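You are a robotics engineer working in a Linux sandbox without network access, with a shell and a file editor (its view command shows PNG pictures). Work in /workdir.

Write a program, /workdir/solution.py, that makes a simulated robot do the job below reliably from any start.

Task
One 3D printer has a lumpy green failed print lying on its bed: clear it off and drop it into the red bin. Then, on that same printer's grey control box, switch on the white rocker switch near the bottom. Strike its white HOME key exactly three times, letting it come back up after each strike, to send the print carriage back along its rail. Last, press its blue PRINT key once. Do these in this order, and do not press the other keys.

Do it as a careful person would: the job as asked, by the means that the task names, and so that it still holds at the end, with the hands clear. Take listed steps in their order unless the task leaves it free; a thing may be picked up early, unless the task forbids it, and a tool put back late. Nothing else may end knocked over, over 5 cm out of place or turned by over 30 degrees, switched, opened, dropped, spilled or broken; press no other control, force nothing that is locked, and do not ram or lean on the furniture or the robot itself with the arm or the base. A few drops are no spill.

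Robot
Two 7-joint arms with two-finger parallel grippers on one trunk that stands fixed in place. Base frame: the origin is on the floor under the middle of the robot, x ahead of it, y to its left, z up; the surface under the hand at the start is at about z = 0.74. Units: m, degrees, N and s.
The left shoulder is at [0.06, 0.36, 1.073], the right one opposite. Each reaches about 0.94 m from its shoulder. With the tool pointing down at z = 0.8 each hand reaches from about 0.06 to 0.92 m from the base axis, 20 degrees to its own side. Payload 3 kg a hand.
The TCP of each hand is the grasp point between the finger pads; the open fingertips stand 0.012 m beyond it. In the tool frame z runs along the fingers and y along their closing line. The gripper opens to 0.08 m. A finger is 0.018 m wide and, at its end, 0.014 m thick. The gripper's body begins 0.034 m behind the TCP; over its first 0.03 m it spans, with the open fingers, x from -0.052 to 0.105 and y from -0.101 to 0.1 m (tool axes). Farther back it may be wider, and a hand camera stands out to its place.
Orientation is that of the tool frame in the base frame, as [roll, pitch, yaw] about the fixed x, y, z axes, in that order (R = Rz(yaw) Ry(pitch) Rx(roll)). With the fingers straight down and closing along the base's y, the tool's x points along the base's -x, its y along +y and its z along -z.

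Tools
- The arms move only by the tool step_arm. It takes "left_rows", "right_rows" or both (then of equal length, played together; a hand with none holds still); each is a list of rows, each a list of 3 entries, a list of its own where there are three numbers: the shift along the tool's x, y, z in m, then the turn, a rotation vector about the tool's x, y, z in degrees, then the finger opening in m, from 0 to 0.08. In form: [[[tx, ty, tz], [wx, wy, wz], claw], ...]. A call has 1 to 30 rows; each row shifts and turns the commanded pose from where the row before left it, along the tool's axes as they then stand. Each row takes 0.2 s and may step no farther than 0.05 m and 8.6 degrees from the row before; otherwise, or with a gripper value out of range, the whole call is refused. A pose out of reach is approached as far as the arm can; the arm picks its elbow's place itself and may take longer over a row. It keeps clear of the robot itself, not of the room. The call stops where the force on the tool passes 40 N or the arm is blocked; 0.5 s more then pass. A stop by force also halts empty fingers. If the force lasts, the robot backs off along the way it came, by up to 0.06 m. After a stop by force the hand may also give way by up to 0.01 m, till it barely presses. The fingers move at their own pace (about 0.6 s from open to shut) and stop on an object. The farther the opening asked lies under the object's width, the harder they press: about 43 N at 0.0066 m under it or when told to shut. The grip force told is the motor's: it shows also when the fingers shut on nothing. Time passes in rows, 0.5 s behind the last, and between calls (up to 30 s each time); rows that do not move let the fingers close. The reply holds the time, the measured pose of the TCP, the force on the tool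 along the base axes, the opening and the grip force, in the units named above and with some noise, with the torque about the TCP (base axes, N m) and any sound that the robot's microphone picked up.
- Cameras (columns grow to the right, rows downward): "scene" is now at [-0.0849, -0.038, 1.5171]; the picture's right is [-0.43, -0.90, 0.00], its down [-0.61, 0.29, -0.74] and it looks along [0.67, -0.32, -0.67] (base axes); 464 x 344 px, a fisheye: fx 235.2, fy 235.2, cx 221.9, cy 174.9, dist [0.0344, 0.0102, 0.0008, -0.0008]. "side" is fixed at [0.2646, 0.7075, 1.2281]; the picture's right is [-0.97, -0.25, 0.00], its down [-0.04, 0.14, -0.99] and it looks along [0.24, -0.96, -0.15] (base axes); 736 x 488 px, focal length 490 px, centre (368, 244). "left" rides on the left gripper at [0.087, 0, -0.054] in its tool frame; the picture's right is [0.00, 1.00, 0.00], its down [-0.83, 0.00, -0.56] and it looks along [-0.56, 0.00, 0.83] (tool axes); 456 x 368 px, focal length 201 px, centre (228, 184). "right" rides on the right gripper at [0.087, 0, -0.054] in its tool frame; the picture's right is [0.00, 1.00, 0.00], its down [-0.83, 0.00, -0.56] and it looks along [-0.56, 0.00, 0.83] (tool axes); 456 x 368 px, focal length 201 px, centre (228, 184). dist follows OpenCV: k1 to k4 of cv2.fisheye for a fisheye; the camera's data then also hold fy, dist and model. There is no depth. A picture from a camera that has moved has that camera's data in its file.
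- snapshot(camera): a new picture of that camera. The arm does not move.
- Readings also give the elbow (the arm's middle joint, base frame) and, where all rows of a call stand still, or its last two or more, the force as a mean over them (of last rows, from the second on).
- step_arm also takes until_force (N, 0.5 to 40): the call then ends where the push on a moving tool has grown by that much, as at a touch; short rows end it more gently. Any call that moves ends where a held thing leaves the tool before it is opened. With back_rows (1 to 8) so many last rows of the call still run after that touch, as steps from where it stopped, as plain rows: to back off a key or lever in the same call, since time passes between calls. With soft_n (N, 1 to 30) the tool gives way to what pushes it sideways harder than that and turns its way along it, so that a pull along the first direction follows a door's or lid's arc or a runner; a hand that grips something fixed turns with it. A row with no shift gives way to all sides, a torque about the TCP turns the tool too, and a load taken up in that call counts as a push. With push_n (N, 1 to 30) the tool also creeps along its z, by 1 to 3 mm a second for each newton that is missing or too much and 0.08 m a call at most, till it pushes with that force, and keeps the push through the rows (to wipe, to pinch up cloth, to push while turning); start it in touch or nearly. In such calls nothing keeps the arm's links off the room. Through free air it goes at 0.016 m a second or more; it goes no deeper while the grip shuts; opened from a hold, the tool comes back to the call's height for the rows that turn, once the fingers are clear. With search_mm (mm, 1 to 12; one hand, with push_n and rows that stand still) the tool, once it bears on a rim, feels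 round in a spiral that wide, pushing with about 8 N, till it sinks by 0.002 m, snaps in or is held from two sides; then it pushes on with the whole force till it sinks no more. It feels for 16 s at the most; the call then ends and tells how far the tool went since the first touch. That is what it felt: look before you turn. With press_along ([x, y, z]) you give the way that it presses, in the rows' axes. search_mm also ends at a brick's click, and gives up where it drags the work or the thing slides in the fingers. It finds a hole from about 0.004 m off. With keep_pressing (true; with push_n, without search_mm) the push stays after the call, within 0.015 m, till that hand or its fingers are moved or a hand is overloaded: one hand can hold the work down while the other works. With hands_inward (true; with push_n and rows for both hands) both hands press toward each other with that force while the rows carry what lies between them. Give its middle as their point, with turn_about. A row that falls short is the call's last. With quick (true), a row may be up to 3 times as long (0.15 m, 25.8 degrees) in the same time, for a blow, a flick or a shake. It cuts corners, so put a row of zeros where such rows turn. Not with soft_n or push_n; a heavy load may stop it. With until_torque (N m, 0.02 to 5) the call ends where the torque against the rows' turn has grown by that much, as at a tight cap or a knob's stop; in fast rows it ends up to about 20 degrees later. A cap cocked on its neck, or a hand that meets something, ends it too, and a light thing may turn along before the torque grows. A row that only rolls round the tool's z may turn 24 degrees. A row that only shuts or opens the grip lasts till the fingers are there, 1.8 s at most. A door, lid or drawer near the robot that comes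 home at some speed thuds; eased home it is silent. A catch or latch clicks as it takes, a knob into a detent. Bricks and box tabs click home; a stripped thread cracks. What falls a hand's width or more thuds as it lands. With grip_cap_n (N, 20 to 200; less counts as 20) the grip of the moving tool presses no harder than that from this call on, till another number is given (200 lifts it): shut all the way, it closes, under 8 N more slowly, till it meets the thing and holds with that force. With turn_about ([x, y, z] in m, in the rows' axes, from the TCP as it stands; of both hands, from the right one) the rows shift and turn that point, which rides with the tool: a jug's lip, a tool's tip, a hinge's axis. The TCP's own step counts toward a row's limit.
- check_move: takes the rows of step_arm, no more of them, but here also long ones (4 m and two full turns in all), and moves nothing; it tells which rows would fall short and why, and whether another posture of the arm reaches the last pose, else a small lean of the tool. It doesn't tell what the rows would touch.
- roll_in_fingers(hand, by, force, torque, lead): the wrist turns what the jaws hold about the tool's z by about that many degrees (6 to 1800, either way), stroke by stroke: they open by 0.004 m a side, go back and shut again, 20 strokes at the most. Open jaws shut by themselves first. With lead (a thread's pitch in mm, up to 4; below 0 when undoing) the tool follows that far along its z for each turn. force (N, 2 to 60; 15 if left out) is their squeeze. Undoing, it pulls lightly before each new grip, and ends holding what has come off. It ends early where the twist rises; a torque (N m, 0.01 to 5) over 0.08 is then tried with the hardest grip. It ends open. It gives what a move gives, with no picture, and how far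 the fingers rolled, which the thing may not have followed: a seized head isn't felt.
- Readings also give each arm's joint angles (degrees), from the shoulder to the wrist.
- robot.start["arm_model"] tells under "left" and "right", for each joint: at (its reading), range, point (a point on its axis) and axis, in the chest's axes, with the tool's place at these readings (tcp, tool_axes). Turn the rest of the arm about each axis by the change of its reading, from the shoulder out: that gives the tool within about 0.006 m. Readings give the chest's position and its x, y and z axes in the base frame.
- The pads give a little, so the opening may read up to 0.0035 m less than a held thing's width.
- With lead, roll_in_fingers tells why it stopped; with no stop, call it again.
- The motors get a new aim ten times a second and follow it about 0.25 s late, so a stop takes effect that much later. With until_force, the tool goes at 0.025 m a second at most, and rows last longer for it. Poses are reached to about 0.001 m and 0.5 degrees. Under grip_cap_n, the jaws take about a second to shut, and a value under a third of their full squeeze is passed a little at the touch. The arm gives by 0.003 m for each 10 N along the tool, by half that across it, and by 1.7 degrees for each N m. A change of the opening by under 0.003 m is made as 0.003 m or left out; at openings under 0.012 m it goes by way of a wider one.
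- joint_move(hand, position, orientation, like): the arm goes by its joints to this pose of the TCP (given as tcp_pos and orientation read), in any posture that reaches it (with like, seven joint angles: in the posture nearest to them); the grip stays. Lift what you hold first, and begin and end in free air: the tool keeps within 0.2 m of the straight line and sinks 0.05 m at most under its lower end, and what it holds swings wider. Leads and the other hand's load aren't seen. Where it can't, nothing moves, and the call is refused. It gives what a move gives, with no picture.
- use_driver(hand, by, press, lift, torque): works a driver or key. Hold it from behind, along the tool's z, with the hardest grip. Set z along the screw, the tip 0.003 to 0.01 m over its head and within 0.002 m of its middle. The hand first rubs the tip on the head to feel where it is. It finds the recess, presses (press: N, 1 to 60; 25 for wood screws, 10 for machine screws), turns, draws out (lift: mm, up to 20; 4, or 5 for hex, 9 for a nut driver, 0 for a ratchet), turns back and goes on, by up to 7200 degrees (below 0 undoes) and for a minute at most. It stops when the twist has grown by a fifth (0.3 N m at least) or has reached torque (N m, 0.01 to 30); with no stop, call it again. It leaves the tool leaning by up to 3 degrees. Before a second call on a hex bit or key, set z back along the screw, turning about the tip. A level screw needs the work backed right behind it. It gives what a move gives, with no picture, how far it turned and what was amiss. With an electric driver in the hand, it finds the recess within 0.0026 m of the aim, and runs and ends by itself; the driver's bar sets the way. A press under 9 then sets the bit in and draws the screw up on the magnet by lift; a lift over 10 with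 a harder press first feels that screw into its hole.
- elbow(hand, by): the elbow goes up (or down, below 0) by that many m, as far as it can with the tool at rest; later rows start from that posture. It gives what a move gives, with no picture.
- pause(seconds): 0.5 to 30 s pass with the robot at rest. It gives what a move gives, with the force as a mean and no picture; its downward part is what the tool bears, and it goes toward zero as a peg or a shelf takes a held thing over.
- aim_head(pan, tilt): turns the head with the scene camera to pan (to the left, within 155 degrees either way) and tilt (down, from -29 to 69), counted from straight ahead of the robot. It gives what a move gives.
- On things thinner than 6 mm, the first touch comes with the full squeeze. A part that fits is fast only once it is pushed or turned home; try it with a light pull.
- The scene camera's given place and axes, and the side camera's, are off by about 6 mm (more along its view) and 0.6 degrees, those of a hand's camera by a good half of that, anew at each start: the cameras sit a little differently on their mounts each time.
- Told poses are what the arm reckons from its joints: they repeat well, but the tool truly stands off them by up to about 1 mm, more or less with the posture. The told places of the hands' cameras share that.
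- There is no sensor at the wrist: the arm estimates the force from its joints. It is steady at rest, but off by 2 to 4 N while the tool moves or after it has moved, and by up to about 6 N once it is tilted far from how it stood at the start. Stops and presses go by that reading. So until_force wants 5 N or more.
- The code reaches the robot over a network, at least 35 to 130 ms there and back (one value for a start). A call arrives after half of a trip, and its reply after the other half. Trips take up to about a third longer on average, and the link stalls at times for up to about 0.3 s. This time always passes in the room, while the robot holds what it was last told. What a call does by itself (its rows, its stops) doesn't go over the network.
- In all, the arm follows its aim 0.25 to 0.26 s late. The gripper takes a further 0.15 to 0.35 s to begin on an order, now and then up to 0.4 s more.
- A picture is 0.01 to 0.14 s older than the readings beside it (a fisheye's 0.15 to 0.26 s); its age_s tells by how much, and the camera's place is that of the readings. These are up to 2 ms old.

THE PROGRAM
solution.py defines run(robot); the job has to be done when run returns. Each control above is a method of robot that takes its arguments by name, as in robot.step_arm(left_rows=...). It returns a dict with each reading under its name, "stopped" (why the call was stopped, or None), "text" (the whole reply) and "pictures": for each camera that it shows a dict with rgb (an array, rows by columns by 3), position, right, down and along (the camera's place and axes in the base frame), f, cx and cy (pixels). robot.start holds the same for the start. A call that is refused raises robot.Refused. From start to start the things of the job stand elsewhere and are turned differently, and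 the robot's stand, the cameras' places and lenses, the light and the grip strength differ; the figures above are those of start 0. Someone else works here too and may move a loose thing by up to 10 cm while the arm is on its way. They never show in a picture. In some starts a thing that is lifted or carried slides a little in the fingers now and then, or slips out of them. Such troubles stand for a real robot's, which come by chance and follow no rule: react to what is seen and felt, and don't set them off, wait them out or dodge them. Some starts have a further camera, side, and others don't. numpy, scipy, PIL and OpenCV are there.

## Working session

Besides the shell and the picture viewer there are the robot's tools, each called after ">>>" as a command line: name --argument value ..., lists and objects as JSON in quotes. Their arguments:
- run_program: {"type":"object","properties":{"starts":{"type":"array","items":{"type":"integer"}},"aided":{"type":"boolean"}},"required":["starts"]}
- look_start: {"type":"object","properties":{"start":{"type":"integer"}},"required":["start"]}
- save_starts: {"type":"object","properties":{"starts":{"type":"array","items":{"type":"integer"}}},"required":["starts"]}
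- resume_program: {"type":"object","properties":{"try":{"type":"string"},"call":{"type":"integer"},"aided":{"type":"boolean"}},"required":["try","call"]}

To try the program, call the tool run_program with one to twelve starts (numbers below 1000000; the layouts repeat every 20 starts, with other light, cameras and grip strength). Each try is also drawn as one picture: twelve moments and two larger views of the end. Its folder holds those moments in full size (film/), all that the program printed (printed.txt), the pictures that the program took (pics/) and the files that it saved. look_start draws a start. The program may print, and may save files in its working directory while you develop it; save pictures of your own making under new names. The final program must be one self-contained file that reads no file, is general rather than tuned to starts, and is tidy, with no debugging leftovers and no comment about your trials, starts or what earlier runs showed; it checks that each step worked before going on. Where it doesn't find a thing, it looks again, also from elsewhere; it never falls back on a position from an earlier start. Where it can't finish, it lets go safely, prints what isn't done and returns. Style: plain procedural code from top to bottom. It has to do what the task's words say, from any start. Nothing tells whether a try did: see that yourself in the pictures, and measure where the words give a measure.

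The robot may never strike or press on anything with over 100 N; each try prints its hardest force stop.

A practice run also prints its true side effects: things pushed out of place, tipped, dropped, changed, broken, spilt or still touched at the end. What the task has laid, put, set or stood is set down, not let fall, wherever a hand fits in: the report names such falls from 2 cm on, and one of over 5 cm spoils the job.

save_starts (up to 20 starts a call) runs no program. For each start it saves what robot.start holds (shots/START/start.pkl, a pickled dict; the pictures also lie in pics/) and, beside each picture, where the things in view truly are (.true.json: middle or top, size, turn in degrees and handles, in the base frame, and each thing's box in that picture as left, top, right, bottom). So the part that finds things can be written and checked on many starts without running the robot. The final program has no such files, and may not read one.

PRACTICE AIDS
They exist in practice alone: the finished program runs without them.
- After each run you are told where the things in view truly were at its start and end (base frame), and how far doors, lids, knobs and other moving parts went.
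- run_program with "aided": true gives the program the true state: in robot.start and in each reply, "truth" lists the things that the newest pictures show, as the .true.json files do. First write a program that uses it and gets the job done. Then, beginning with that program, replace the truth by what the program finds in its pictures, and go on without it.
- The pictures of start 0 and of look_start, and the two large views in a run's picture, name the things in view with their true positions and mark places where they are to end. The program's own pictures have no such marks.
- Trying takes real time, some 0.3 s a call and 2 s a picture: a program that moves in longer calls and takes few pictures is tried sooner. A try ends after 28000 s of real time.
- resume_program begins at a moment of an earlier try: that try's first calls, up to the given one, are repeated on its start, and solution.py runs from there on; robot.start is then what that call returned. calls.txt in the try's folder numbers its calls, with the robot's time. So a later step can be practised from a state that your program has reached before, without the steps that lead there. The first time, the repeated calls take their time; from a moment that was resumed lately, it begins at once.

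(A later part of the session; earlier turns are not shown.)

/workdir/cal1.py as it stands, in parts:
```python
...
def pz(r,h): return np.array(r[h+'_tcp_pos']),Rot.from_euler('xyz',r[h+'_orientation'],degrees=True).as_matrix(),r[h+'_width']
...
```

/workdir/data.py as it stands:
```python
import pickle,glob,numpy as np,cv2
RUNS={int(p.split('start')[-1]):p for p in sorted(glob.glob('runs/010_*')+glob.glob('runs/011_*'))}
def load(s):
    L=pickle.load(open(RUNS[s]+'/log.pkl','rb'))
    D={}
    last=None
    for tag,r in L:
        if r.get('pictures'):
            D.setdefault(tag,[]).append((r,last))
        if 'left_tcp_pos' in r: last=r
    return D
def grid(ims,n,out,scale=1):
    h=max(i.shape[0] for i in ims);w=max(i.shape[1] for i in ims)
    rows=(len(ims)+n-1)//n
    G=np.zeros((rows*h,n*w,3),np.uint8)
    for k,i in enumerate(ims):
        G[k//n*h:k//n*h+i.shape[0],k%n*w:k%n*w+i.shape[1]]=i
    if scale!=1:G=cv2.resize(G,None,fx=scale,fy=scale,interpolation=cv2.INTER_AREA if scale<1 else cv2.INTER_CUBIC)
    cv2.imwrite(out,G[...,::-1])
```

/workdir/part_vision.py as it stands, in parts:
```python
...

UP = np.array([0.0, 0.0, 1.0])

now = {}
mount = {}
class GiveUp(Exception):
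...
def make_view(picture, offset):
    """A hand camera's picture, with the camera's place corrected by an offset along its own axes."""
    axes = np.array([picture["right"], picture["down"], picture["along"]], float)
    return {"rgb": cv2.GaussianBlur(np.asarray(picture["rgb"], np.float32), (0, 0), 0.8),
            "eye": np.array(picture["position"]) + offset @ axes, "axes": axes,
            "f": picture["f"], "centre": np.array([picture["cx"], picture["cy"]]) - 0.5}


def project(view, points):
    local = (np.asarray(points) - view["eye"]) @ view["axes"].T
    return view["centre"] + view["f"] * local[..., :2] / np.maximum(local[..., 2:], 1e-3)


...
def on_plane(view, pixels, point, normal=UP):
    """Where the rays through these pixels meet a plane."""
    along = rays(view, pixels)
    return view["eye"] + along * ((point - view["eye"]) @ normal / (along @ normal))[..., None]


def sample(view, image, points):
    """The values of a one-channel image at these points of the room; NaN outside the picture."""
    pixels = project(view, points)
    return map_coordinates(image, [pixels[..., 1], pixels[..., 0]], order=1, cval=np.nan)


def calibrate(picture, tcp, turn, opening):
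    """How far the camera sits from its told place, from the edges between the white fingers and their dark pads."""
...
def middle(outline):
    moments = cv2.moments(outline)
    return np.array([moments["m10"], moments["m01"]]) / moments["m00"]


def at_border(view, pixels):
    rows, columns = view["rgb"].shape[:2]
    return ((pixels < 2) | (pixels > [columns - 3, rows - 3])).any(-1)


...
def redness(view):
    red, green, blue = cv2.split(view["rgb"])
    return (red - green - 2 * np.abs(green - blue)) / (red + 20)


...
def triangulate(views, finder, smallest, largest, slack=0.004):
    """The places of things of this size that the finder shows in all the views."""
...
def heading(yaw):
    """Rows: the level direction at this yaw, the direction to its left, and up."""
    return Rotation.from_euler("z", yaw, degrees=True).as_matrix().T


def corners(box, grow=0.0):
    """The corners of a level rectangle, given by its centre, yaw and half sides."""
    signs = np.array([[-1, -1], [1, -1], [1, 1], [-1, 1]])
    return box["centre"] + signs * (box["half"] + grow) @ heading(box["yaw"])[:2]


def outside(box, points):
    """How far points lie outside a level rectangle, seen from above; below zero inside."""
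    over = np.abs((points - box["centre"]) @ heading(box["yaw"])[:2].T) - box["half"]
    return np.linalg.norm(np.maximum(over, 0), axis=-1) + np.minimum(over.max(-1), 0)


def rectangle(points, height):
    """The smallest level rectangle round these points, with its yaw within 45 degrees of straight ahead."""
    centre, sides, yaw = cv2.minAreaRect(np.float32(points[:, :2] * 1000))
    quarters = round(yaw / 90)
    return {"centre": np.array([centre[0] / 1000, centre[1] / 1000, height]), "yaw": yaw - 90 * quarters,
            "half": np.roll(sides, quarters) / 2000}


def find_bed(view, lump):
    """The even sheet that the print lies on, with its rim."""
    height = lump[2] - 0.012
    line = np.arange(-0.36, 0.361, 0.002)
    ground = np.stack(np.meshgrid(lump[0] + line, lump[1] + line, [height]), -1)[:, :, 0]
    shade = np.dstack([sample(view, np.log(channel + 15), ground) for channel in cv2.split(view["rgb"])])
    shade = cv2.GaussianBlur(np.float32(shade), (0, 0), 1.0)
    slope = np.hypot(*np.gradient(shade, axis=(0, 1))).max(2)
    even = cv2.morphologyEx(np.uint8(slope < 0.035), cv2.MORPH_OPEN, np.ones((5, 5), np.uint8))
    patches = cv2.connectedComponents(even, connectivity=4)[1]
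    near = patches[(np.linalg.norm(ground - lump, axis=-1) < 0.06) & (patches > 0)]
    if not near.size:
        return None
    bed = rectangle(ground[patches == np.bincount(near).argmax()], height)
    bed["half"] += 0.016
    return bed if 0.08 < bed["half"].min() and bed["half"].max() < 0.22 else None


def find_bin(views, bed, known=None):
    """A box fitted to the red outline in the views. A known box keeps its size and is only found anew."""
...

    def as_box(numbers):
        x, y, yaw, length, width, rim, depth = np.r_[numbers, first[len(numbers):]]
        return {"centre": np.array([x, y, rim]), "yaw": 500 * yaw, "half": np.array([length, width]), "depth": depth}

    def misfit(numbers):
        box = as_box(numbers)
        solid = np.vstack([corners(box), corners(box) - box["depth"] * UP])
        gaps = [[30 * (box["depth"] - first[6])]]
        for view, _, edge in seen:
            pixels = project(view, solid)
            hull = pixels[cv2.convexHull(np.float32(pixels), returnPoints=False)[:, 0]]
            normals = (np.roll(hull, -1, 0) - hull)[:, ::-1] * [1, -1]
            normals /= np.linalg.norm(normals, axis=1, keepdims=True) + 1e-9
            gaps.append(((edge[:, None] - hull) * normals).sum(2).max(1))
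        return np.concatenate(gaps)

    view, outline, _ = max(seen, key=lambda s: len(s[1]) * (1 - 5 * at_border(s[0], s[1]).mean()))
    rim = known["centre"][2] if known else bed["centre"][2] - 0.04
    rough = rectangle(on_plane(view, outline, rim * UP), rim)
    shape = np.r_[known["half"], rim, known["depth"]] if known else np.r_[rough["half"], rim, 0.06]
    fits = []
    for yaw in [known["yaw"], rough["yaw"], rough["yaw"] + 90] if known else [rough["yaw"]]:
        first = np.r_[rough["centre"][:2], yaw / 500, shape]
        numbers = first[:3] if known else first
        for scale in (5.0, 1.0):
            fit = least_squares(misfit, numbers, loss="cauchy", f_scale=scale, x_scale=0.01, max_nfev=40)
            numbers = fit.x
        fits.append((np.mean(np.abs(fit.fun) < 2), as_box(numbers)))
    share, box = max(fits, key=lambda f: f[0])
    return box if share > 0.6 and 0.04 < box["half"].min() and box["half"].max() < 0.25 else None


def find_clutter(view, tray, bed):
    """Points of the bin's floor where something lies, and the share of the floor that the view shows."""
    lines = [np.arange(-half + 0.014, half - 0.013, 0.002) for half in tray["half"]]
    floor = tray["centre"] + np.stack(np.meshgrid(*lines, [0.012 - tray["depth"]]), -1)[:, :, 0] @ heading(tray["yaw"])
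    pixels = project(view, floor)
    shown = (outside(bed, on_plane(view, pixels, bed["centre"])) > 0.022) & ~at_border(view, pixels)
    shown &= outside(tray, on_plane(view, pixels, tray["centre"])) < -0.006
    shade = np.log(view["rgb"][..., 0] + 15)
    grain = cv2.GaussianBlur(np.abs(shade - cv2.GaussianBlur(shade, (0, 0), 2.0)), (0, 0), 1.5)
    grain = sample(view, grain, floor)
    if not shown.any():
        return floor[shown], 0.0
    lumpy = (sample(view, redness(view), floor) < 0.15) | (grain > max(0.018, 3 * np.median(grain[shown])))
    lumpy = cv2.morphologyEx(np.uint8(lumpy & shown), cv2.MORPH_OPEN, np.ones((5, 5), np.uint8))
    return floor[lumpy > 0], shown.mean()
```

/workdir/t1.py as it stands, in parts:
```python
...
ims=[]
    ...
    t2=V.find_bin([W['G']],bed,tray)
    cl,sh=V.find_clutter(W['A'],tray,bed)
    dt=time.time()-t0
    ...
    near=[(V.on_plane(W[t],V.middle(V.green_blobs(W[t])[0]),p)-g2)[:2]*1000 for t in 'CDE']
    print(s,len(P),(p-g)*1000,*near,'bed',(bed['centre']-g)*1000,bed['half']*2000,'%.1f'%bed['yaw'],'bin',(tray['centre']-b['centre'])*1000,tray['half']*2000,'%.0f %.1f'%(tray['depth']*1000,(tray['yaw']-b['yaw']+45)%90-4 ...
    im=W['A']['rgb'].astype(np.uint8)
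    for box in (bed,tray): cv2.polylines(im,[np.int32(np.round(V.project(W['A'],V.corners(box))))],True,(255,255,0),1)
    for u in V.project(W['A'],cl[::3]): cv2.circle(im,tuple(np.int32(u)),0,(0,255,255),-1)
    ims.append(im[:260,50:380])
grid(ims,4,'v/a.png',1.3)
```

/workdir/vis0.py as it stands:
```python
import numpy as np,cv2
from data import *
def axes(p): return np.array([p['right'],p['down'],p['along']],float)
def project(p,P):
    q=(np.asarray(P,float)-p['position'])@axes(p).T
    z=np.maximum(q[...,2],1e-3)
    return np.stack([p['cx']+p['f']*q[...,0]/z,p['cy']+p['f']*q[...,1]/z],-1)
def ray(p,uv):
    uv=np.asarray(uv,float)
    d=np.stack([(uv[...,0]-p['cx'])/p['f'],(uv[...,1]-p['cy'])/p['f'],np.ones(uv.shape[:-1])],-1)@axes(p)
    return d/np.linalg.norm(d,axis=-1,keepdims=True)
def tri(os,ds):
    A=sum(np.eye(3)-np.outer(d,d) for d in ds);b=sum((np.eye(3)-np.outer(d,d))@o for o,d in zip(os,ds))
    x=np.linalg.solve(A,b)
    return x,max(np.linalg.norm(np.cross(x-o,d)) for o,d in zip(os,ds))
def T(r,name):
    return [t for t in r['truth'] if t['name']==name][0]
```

View /workdir/v/a.png

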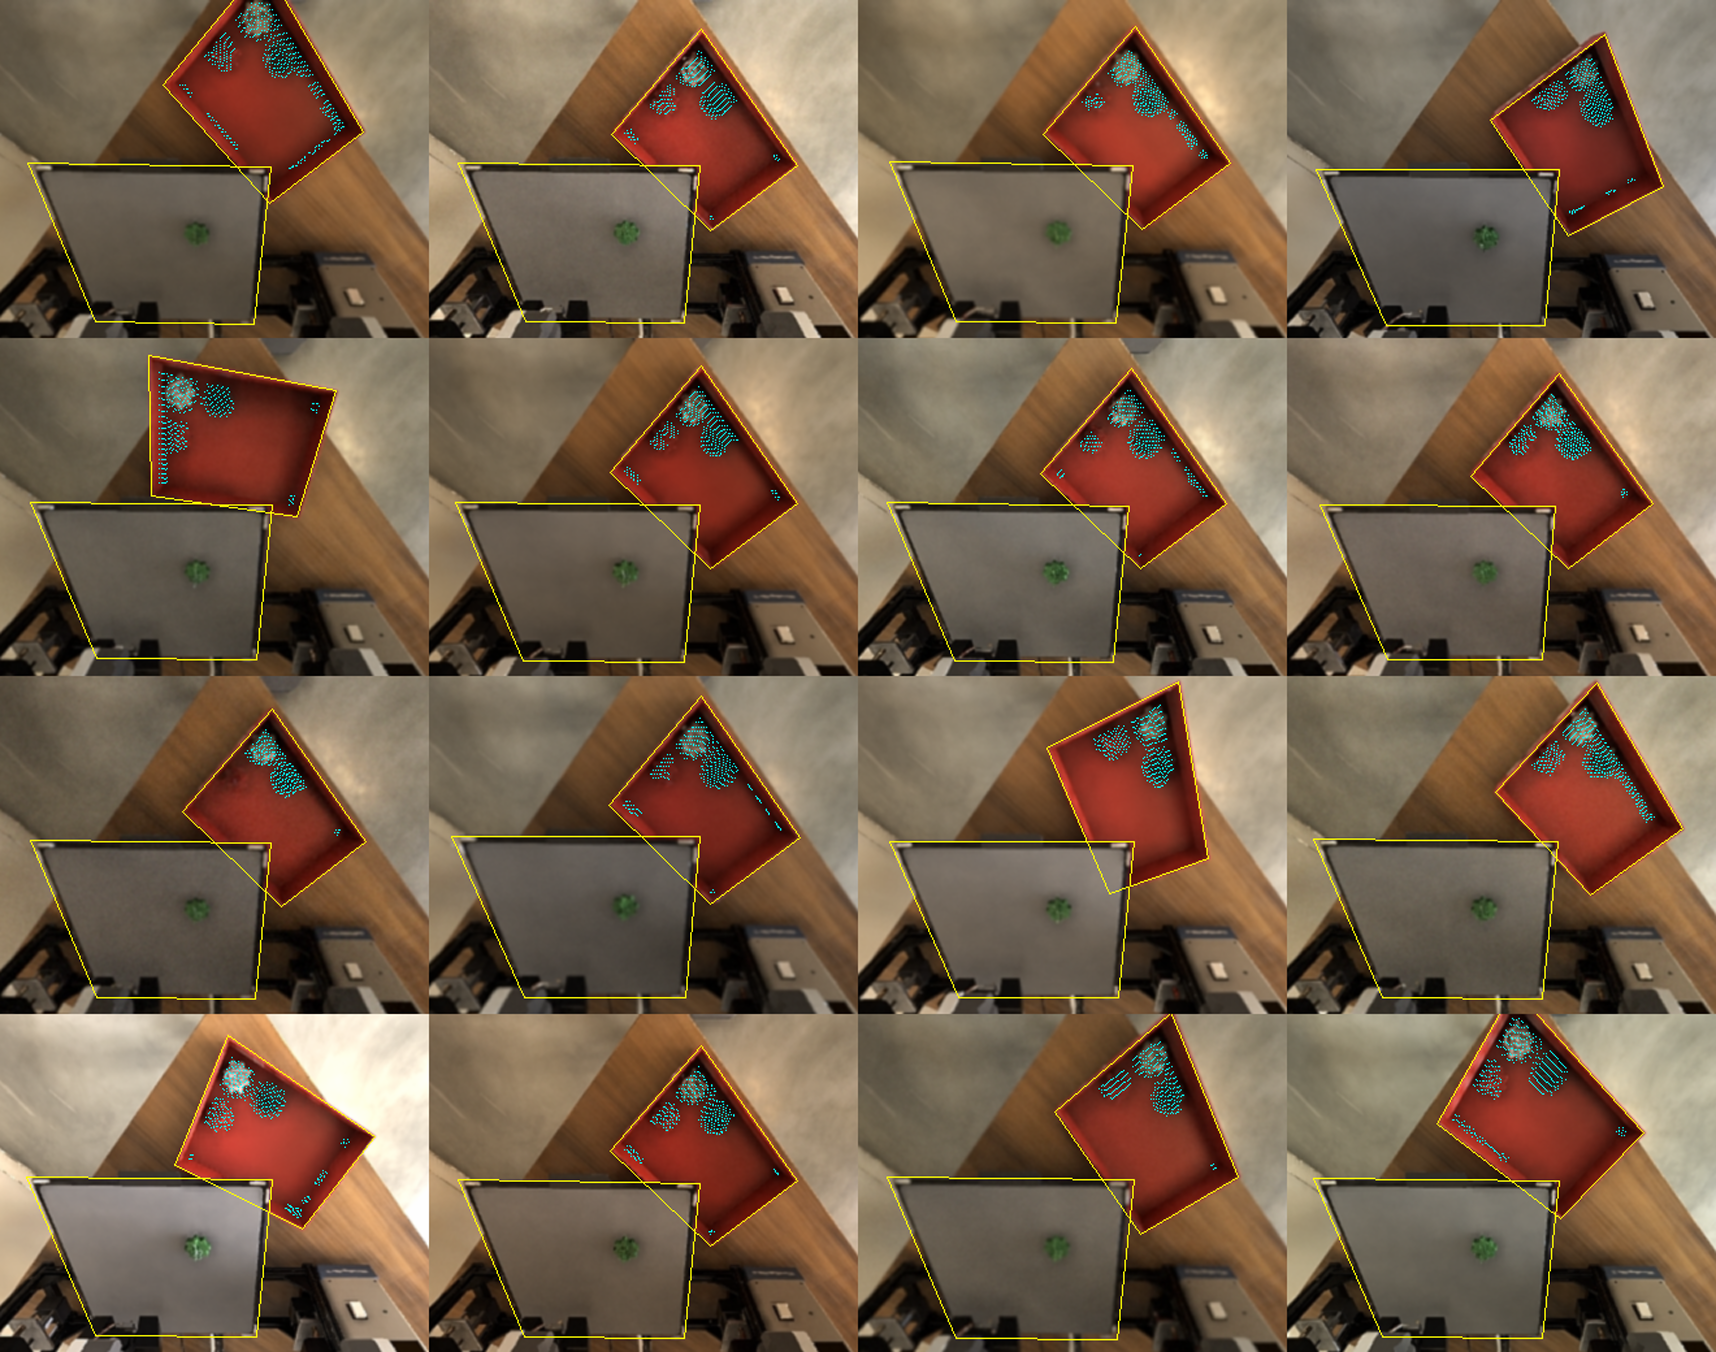

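```bash
cd /workdir && python - <<'E'
import re
s=open('part_vision.py').read()
s=s.replace('''UP = np.array([0.0, 0.0, 1.0])
''','''UP = np.array([0.0, 0.0, 1.0])
TABLE_HEIGHT = 0.74
''')
s=s.replace('''    height = lump[2] - 0.012
''','''    height = lump[2] - 0.007
''')
a=s.index('    def as_box(numbers):');b=s.index('    share, box = max(fits')
s=s[:a]+'''    def as_box(numbers):
        x, y, yaw, length, width, height = np.r_[numbers, first[len(numbers):]]
        return {"centre": np.array([x, y, height]), "yaw": 500 * yaw, "half": np.array([length, width])}

    def misfit(numbers):
        top = corners(as_box(numbers))
        solid = np.vstack([top, top * [1, 1, 0] + TABLE_HEIGHT * UP])
        gaps = []
        for view, _, edge in seen:
            pixels = project(view, solid)
            hull = pixels[cv2.convexHull(np.float32(pixels), returnPoints=False)[:, 0]]
            normals = (np.roll(hull, -1, 0) - hull)[:, ::-1] * [1, -1]
            normals /= np.linalg.norm(normals, axis=1, keepdims=True) + 1e-9
            gaps.append(((edge[:, None] - hull) * normals).sum(2).max(1) + 0.5)
        return np.concatenate(gaps)

    view, outline, _ = max(seen, key=lambda s: len(s[1]) * (1 - 5 * at_border(s[0], s[1]).mean()))
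    rim = known["centre"][2] if known else TABLE_HEIGHT + 0.05
    rough = rectangle(on_plane(view, outline, rim * UP), rim)
    starts = [rough] if not known else [known] + [dict(rough, yaw=rough["yaw"] + turn) for turn in (0, 90)]
    fits = []
    for start in starts:
        first = np.r_[start["centre"][:2], start["yaw"] / 500, (known or rough)["half"], rim]
        numbers = first[:3] if known else first
        for scale in (5.0, 1.0):
            fit = least_squares(misfit, numbers, loss="cauchy", f_scale=scale, x_scale=0.01, max_nfev=40)
            numbers = fit.x
        fits.append((np.mean(np.abs(fit.fun) < 2.5), as_box(numbers)))
'''+s[b:]
a=s.index('def find_clutter')
s=s[:a]+'''def find_clutter(view, tray, bed, lowest_row):
    """Points of the bin's floor where something lies, as far as the view shows it above this row."""
    lines = [np.arange(0.016 - half, half - 0.015, 0.002) for half in tray["half"]]
    floor = tray["centre"] + np.stack(np.meshgrid(*lines, [0]), -1)[:, :, 0] @ heading(tray["yaw"])
    floor[..., 2] = TABLE_HEIGHT + 0.012
    pixels = project(view, floor)
    shown = (outside(bed, on_plane(view, pixels, bed["centre"])) > 0.022) & ~at_border(view, pixels)
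    shown &= (outside(tray, on_plane(view, pixels, tray["centre"])) < -0.008) & (pixels[..., 1] < lowest_row)
    if not shown.any():
        return floor[shown]
    shade = np.float32(np.nan_to_num(sample(view, np.log(view["rgb"][..., 0] + 15), floor), nan=5.0))
    grain = cv2.GaussianBlur(np.abs(shade - cv2.medianBlur(cv2.GaussianBlur(shade, (0, 0), 2.0), 5)), (0, 0), 2.0)
    lumpy = (sample(view, redness(view), floor) < 0.1) | (grain > max(0.012, 2 * np.median(grain[shown])))
    return floor[cv2.morphologyEx(np.uint8(lumpy & shown), cv2.MORPH_OPEN, np.ones((9, 9), np.uint8)) > 0][::4]


# ---------------------------------------------------------------- room for the hand

def rim_points(box, bulge=0.0):
    """Points round a level rectangle; the bulge allows for tabs and clips away from its corners."""
    points = []
    for first, second in zip(corners(box), np.roll(corners(box), -1, 0)):
        length = np.linalg.norm(second - first)
        along = (second - first) / length
        for run in np.arange(0, length, 0.01):
            points.append(first + run * along + bulge * min(1, 10 * run, 10 * (length - run)) * np.cross(along, UP))
    return np.array(points)


def body_room(spots, yaw, obstacles, bed):
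    """The room left round the body of an upright hand at these spots, short of the frame behind the bed's middle."""
    body = {"centre": -0.0265 * heading(yaw)[0], "yaw": yaw, "half": np.array([0.0785, 0.101])}
    to_frame = ((bed["centre"] - spots[:, None] - corners(body)) @ heading(bed["yaw"])[0]).min(1) + 0.01
    return np.minimum(outside(body, obstacles - spots[:, None]).min(1), to_frame)


def drop_room(spots, yaw, tray, bed, clutter, low):
    """The least room round the fingers at these spots in the bin and, if it goes below the bed, round the hand."""
    fingers = {"centre": np.zeros(3), "yaw": yaw, "half": np.array([0.016, 0.048])}
    edge = rim_points(bed, 0.02)
    room = -outside(tray, corners(fingers) + spots[:, None]).max(1) - 0.003
    room = np.minimum(room, outside(fingers, edge - spots[:, None]).min(1))
    room = np.minimum(room, body_room(spots, yaw, edge if low else bed["centre"][None] + 10, bed))
    room[outside(bed, spots) < 0] = -1
    if len(clutter):
        room = np.minimum(room, 0.6 * outside(fingers, clutter - spots[:, None]).min(1))
    return room


def plan_drop(tray, bed, clutter):
    """The spot, hand yaw and room for letting go as low in the bin as the hand's body allows."""
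    lines = [np.arange(0.02 - half, half - 0.019, 0.004) for half in tray["half"]]
    spots = tray["centre"] + np.stack(np.meshgrid(*lines, [0]), -1).reshape(-1, 3) @ heading(tray["yaw"])
    for low in (True, False):
        yaws = np.arange(-100, 41, 5)
        room = np.array([drop_room(spots, yaw, tray, bed, clutter, low) for yaw in yaws])
        row, column = np.unravel_index((room - 2e-5 * np.abs(yaws)[:, None]).argmax(), room.shape)
        if room[row, column] > 0.008:
            break
    height = (tray if low else bed)["centre"][2] - 0.022
    return {"spot": np.r_[spots[column, :2], height], "yaw": yaws[row], "low": low, "room": room[row, column]}
'''
open('part_vision.py','w').write(s)
s=open('t1.py').read()
s=s.replace("cl,sh=V.find_clutter(W['A'],tray,bed)","cl=V.find_clutter(W['A'],tray,bed,230);c2=V.find_clutter(W['G'],t2,bed,195);plan=V.plan_drop(tray,bed,np.vstack([cl,c2]))")
a=s.index("    print(s,len(P)");b=s.index("    im=W['A']")
s=s[:a]+"""    print(s,'bin',(tray['centre']-b['centre'])*1000,tray['half']*2000,t2 and (t2['centre']-b['centre'])[:2]*1000,plan['yaw'],plan['low'],'%.1f %.2fs'%(plan['room']*1000,dt))
"""+s[b:]
s=s.replace("    ims.append(","""    for u in V.project(W['A'],c2): cv2.circle(im,tuple(np.int32(u)),0,(0,255,0),-1)
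    sp=plan['spot'].copy();sp[2]=0.8
    for box in ({'centre':sp,'yaw':plan['yaw'],'half':np.array([.016,.048])},{'centre':sp+[0,0,.036]-0.0265*V.heading(plan['yaw'])[0],'yaw':plan['yaw'],'half':np.array([.0785,.101])}): cv2.polylines(im,[np.int32(np.round(V.project(W['A'],V.corners(box))))],True,(255,255,255),1)
    ims.append(""").replace('cl[::3]','cl').replace('[:260,50:380]','[:220,110:420]')
open('t1.py','w').write(s)
E
python t1.py
```

```text
0 bin [ 0.7 -0.6 31.8] [217.2 156.5] [-1.1  0.1] -20 False 17.9 7.16s
1 bin [ 1.3 -0.  28.4] [219.2 161.5] [ 1.  -1.8] -80 False 11.6 7.14s
2 bin [-1.6 -0.9 29.1] [217.6 161.5] [-1.1 -0.9] -85 False 11.0 7.56s
3 bin [ 3.4  0.9 30. ] [217.9 159.7] [ 0.8 -0.4] 30 False 14.8 6.69s
4 bin [-0.6 -1.1 31.6] [156.7 215.8] [-0.9  1.1] 0 False 14.2 6.40s
5 bin [ 1.4 -0.9 29.1] [218.2 160.3] [-0.5 -1.3] -30 False 7.3 6.92s
6 bin [ 0.6 -1.2 29.8] [218.  160.7] [-0.2 -1.1] -85 False 11.6 7.35s
7 bin [-0.5  1.6 29.7] [161.5 218.2] [1.  1.3] -85 False 12.2 6.69s
8 bin [-0.   0.1 28.5] [218.5 161.1] [2.2 0.5] -85 False 12.2 6.98s
9 bin [-0.8 -0.7 28.4] [161.7 220.6] [-0.4  0.5] -80 False 10.8 7.23s
10 bin [-1.9 -1.1 28.2] [219.1 158.5] [-2.5 -0. ] -25 False 9.4 6.35s
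11 bin [ 0.8 -1.9 31.7] [213.9 156.5] [-2.1  0.1] -80 True 10.0 3.65s
12 bin [-1.9 -1.2 30.3] [158.6 218.5] [-1.6  0.9] -100 False 15.7 6.52s
13 bin [ 2.8 -0.1 28.5] [161.5 219.3] [ 1.8 -0.6] -80 False 11.8 6.69s
14 bin [-2.8 -0.5 34.3] [214.3 156.8] [-1.3  2. ] -35 False 14.3 6.57s
15 bin [ 1.  -1.7 29.8] [159.6 218.1] [0.4 0.1] -15 False 16.4 6.95s
```

View /workdir/v/a.png

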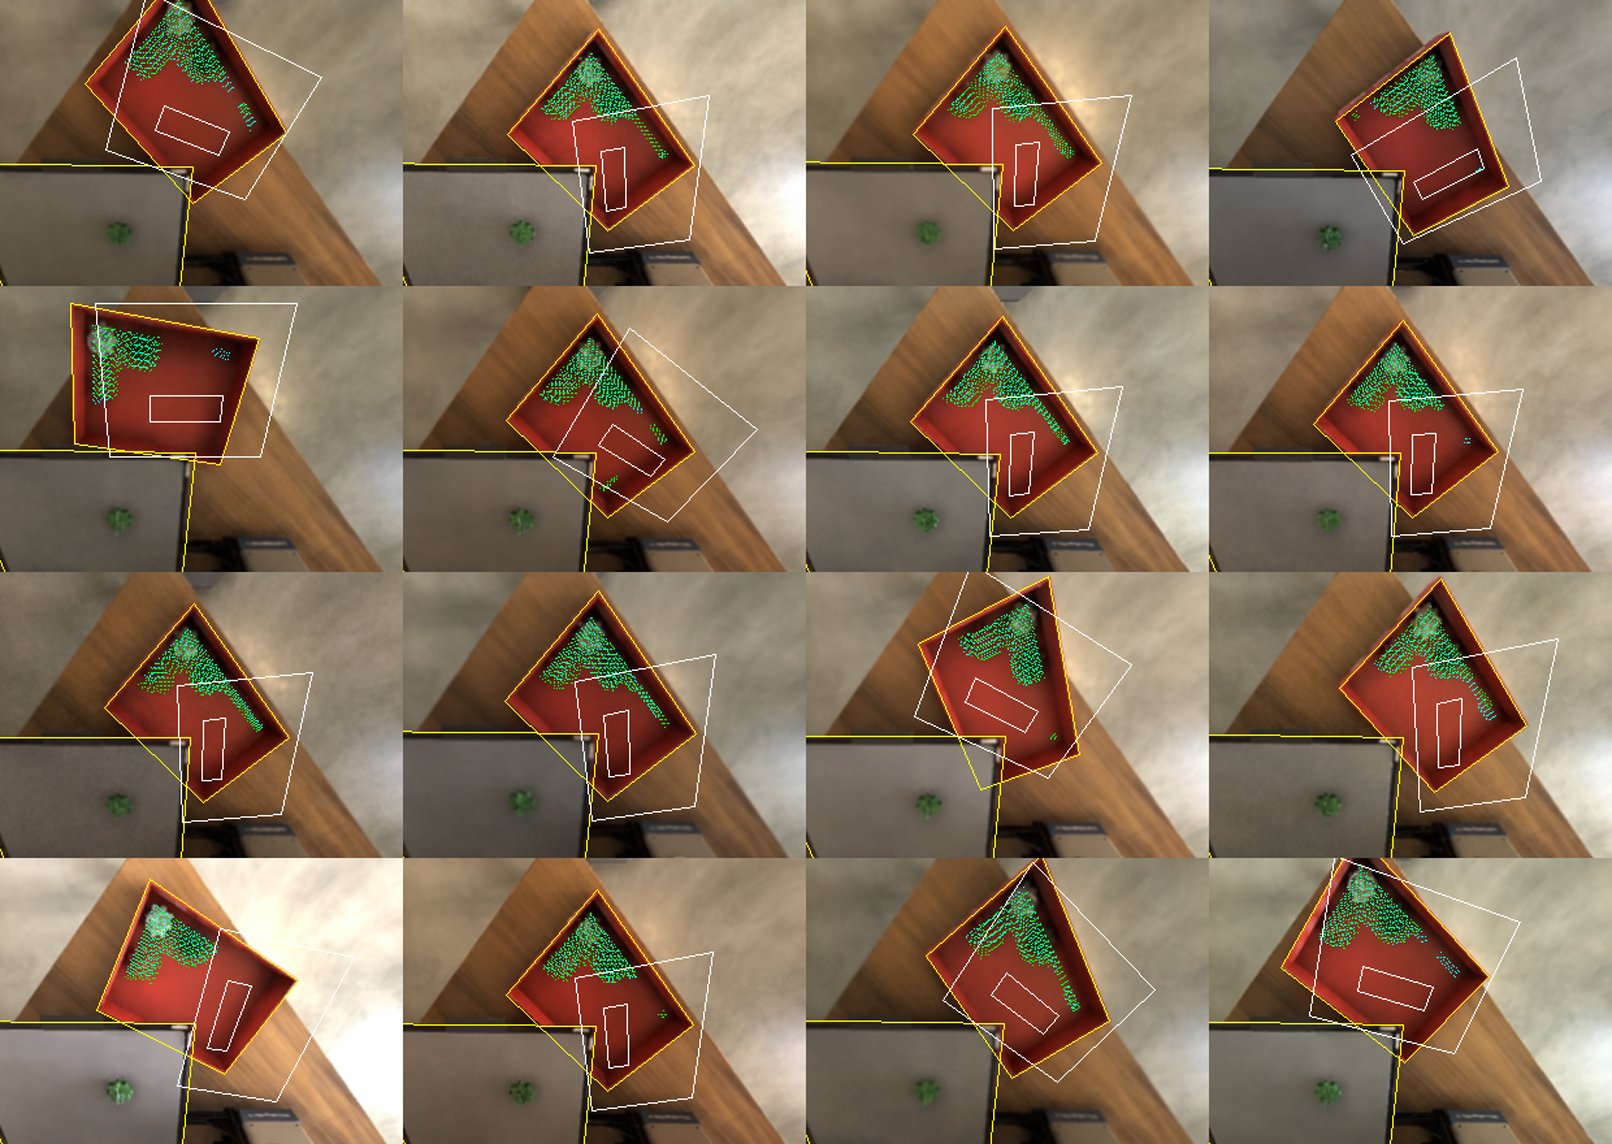

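```bash
cd /workdir && cat > t2.py <<'E'
from data import *
import part_vision as V
from cal1 import pz
ims=[]
for s in (0,2,6,8,12,1):
    D=load(s);st=D['start'][0][0]
    off=V.calibrate(st['pictures']['right'],*pz(st,'right'))
    W={t:V.make_view(D[t][-1][0]['pictures']['right'],off) for t in ['start','A','B','G']}
    p=V.triangulate([W['start'],W['A'],W['B']],V.green_blobs,0.02,0.07)[0]
    bed=V.find_bed(W['A'],p);tray=V.find_bin([W['start'],W['A'],W['B']],bed)
    if tray['half'][0]>tray['half'][1]: tray['half']=tray['half'][::-1];tray['yaw']-=90
    for t in 'AG':
        view=W[t]
        lines=[np.arange(-half,half,0.002) for half in (0.08,0.11)]
        floor=tray["centre"]+np.stack(np.meshgrid(*lines,[0]),-1)[:,:,0]@V.heading(tray["yaw"]);floor[...,2]=0.752
        rgb=np.float32(np.nan_to_num(np.dstack([V.sample(view,c,floor) for c in cv2.split(view['rgb'])])))
        shade=np.log(rgb[...,0]+15)
        fine=shade-cv2.GaussianBlur(shade,(0,0),2.5)
        e=np.sqrt(np.maximum(cv2.cornerMinEigenVal(fine,7,3),0))
        grey=(rgb[...,0]-rgb[...,1])/(rgb[...,0]+rgb[...,1]+8)
        print(s,t,np.median(e[10:-10,10:-10]),e[10:35,45:65].max(),e[10:35,15:35].max())
        ims+=[np.uint8(rgb),np.uint8(np.clip(np.dstack([e*15000]*3),0,255)),np.uint8(np.clip(np.dstack([grey*400,grey*400,(grey<0.25)*255]),0,255))]
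grid(ims,12,'v/a.png',1.9)
E
python t2.py
```

```text
0 A 0.0036666133 0.13534772 0.17501836
0 G 0.00513475 0.09819404 0.17445806
2 A 0.003920287 0.065114066 0.11344948
2 G 0.0051390845 0.13288169 0.18055175
6 A 0.004834286 0.11214599 0.27488738
6 G 0.0071083424 0.15181684 0.20173846
8 A 0.008095408 0.04659232 0.18329701
8 G 0.01087537 0.13310172 0.18118809
12 A 0.0036721355 0.0887646 0.21583778
12 G 0.0049700225 0.17861362 0.19567922
1 A 0.006940185 0.1388979 0.2037368
1 G 0.008724927 0.15324783 0.24154572
```

View /workdir/v/a.png

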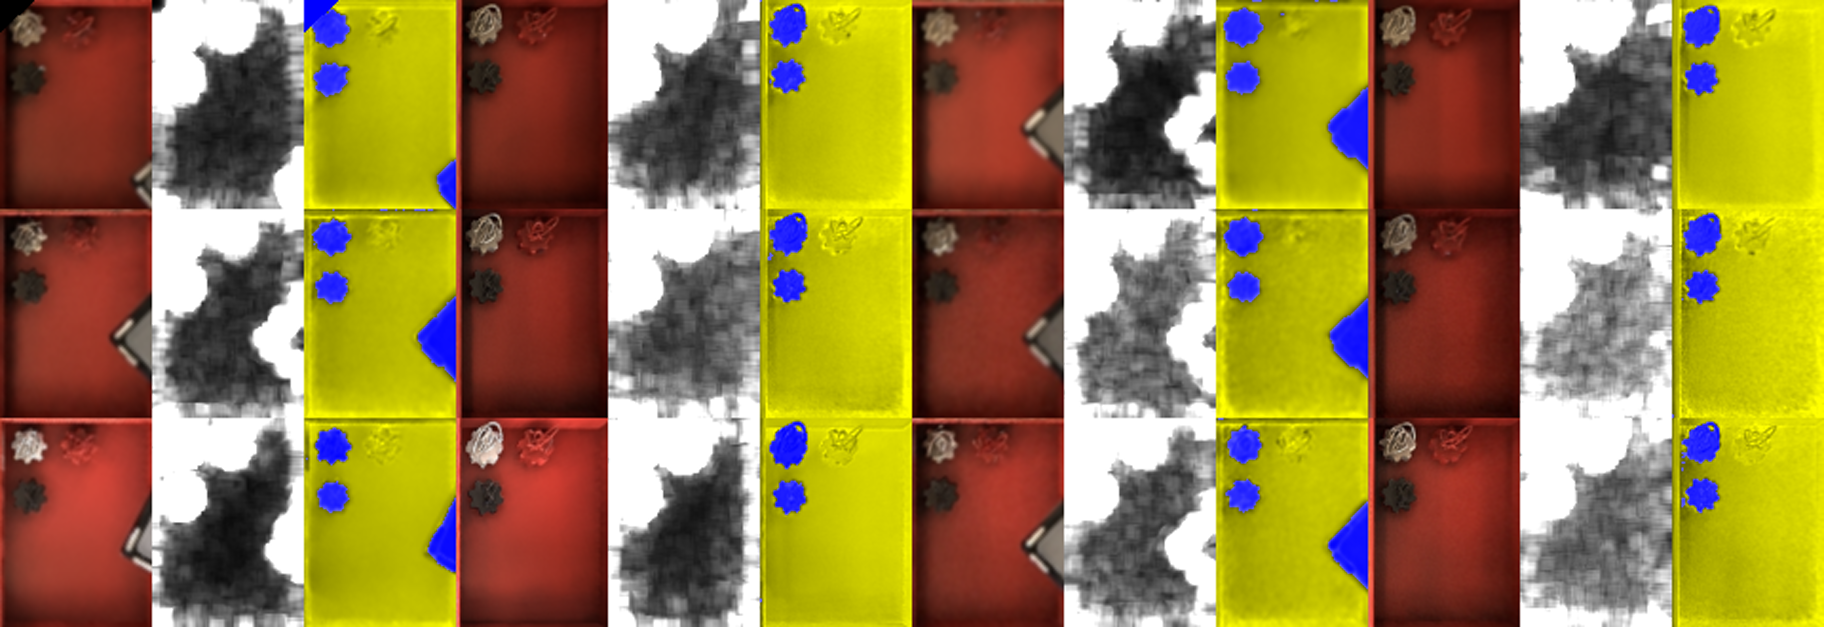

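```bash
cd /workdir && python - <<'E'
s=open('part_vision.py').read()
a=s.index('def find_clutter')
s=s[:a]+'''def find_clutter(view, tray, bed, lowest_row):
    """Points of the bin's floor that are rough or not red, as far as the view shows it above this row."""
    lines = [np.arange(-half, half, 0.002) for half in tray["half"]]
    floor = tray["centre"] + np.stack(np.meshgrid(*lines, [0]), -1)[:, :, 0] @ heading(tray["yaw"])
    floor[..., 2] = TABLE_HEIGHT + 0.012
    pixels = project(view, floor)
    shown = (outside(bed, on_plane(view, pixels, bed["centre"])) > 0.02) & ~at_border(view, pixels)
    shown &= (outside(tray, on_plane(view, pixels, tray["centre"])) < -0.008) & (pixels[..., 1] < lowest_row)
    red, green = (np.nan_to_num(sample(view, view["rgb"][..., k], floor)) for k in (0, 1))
    shade = np.float32(np.log(red + 15))
    rough = cv2.cornerMinEigenVal(shade - cv2.GaussianBlur(shade, (0, 0), 2.5), 7) > 0.028 ** 2
    lumpy = (cv2.erode(np.uint8(rough), np.ones((5, 5), np.uint8)) > 0) | (red - green < 0.2 * (red + green + 8))
    lumpy = cv2.morphologyEx(np.uint8(lumpy & shown & (outside(tray, floor) < -0.012)), cv2.MORPH_OPEN,
                             np.ones((5, 5), np.uint8))
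    return floor[::4, ::4][lumpy[::4, ::4] > 0]


# ---------------------------------------------------------------- room for the hand

def rim_points(box, bulge=0.0):
    """Points round a level rectangle; the bulge allows for tabs and clips away from its corners."""
    points = []
    for first, second in zip(corners(box), np.roll(corners(box), -1, 0)):
        length = np.linalg.norm(second - first)
        along = (second - first) / length
        for run in np.arange(0, length, 0.02):
            out = bulge * np.clip(min(run, length - run) / 0.06 - 1, 0, 1)
            points.append(first + run * along + out * np.cross(along, UP))
    return np.array(points)


def room_round(spots, yaw, half, obstacles):
    """The distance to the nearest obstacle from a level rectangle, for each of these centres."""
    level = heading(yaw)[:2].T
    ahead, aside = (np.abs(o - s[:, None]) - h for o, s, h in zip((obstacles @ level).T, (spots @ level).T, half))
    gap = np.hypot(np.maximum(ahead, 0), np.maximum(aside, 0)) + np.minimum(np.maximum(ahead, aside), 0)
    return gap.min(1, initial=1.0)


def body_room(spots, yaw, obstacles, bed):
    """The room round the body of an upright hand at these spots, which must stay short of the printer's frame."""
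    body = {"centre": -0.0265 * heading(yaw)[0], "yaw": yaw, "half": np.array([0.0785, 0.101])}
    inward = heading(bed["yaw"])[0]
    to_frame = (bed["centre"] + 0.025 * inward - spots) @ inward - (corners(body) @ inward).max()
    return np.minimum(room_round(spots + body["centre"], yaw, body["half"], obstacles), to_frame)


def drop_room(spots, yaw, tray, bed, clutter, low):
    """The least room round the fingers at these spots in the bin and, if it goes below the bed, round the hand."""
    fingers = {"centre": np.zeros(3), "yaw": yaw, "half": np.array([0.016, 0.046])}
    edge = rim_points(bed, 0.02)
    return np.min([-outside(tray, corners(fingers) + spots[:, None]).max(1) - 0.003, outside(bed, spots),
                   room_round(spots, yaw, fingers["half"], edge), room_round(spots, yaw, fingers["half"], clutter),
                   body_room(spots, yaw, edge if low else edge[:0], bed)], 0)


def plan_drop(tray, bed, clutter):
    """The spot, hand yaw and room for letting go as low in the bin as the hand's body allows."""
    lines = [np.arange(0.025 - half, half - 0.024, 0.004) for half in tray["half"]]
    spots = tray["centre"] + np.stack(np.meshgrid(*lines, [0]), -1).reshape(-1, 3) @ heading(tray["yaw"])
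    yaws = np.arange(-100, 41, 5)
    for low in (True, False):
        room = np.array([drop_room(spots, yaw, tray, bed, clutter, low) for yaw in yaws])
        row, column = np.unravel_index((room - 2e-5 * np.abs(yaws)[:, None]).argmax(), room.shape)
        if room[row, column] > 0.006:
            break
    height = (tray if low else bed)["centre"][2] - 0.022
    return {"spot": np.r_[spots[column, :2], height], "yaw": yaws[row], "low": low, "room": room[row, column]}
'''
s=s.replace('''    over = np.abs((points - box["centre"]) @ heading(box["yaw"])[:2].T) - box["half"]''','''    over = np.abs((points - box["centre"]) @ heading(box["yaw"])[:2].T) - box["half"]''')
open('part_vision.py','w').write(s)
E
python t1.py
```

```text
0 bin [ 0.7 -0.6 31.8] [217.2 156.5] [-1.1  0.1] -10 True 17.1 0.31s
1 bin [ 1.3 -0.  28.4] [219.2 161.5] [ 1.  -1.8] -45 True 12.6 0.32s
2 bin [-1.6 -0.9 29.1] [217.6 161.5] [-1.1 -0.9] -45 True 11.5 0.29s
3 bin [ 3.4  0.9 30. ] [217.9 159.7] [ 0.8 -0.4] -80 True 14.5 0.30s
4 bin [-0.6 -1.1 31.6] [156.7 215.8] [-0.9  1.1] -10 True 12.5 0.27s
5 bin [ 1.4 -0.9 29.1] [218.2 160.3] [-0.5 -1.3] -45 True 12.1 0.31s
6 bin [ 0.6 -1.2 29.8] [218.  160.7] [-0.2 -1.1] -45 True 11.9 0.32s
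7 bin [-0.5  1.6 29.7] [161.5 218.2] [1.  1.3] -45 True 12.1 0.31s
8 bin [-0.   0.1 28.5] [218.5 161.1] [2.2 0.5] -45 True 12.4 0.30s
9 bin [-0.8 -0.7 28.4] [161.7 220.6] [-0.4  0.5] -45 True 11.3 0.29s
10 bin [-1.9 -1.1 28.2] [219.1 158.5] [-2.5 -0. ] -70 True 11.6 0.29s
11 bin [ 0.8 -1.9 31.7] [213.9 156.5] [-2.1  0.1] -85 True 19.4 0.32s
12 bin [-1.9 -1.2 30.3] [158.6 218.5] [-1.6  0.9] -30 True 11.9 0.30s
13 bin [ 2.8 -0.1 28.5] [161.5 219.3] [ 1.8 -0.6] -45 True 13.0 0.31s
14 bin [-2.8 -0.5 34.3] [214.3 156.8] [-1.3  2. ] -80 True 11.5 0.28s
15 bin [ 1.  -1.7 29.8] [159.6 218.1] [0.4 0.1] -10 True 12.8 0.30s
```

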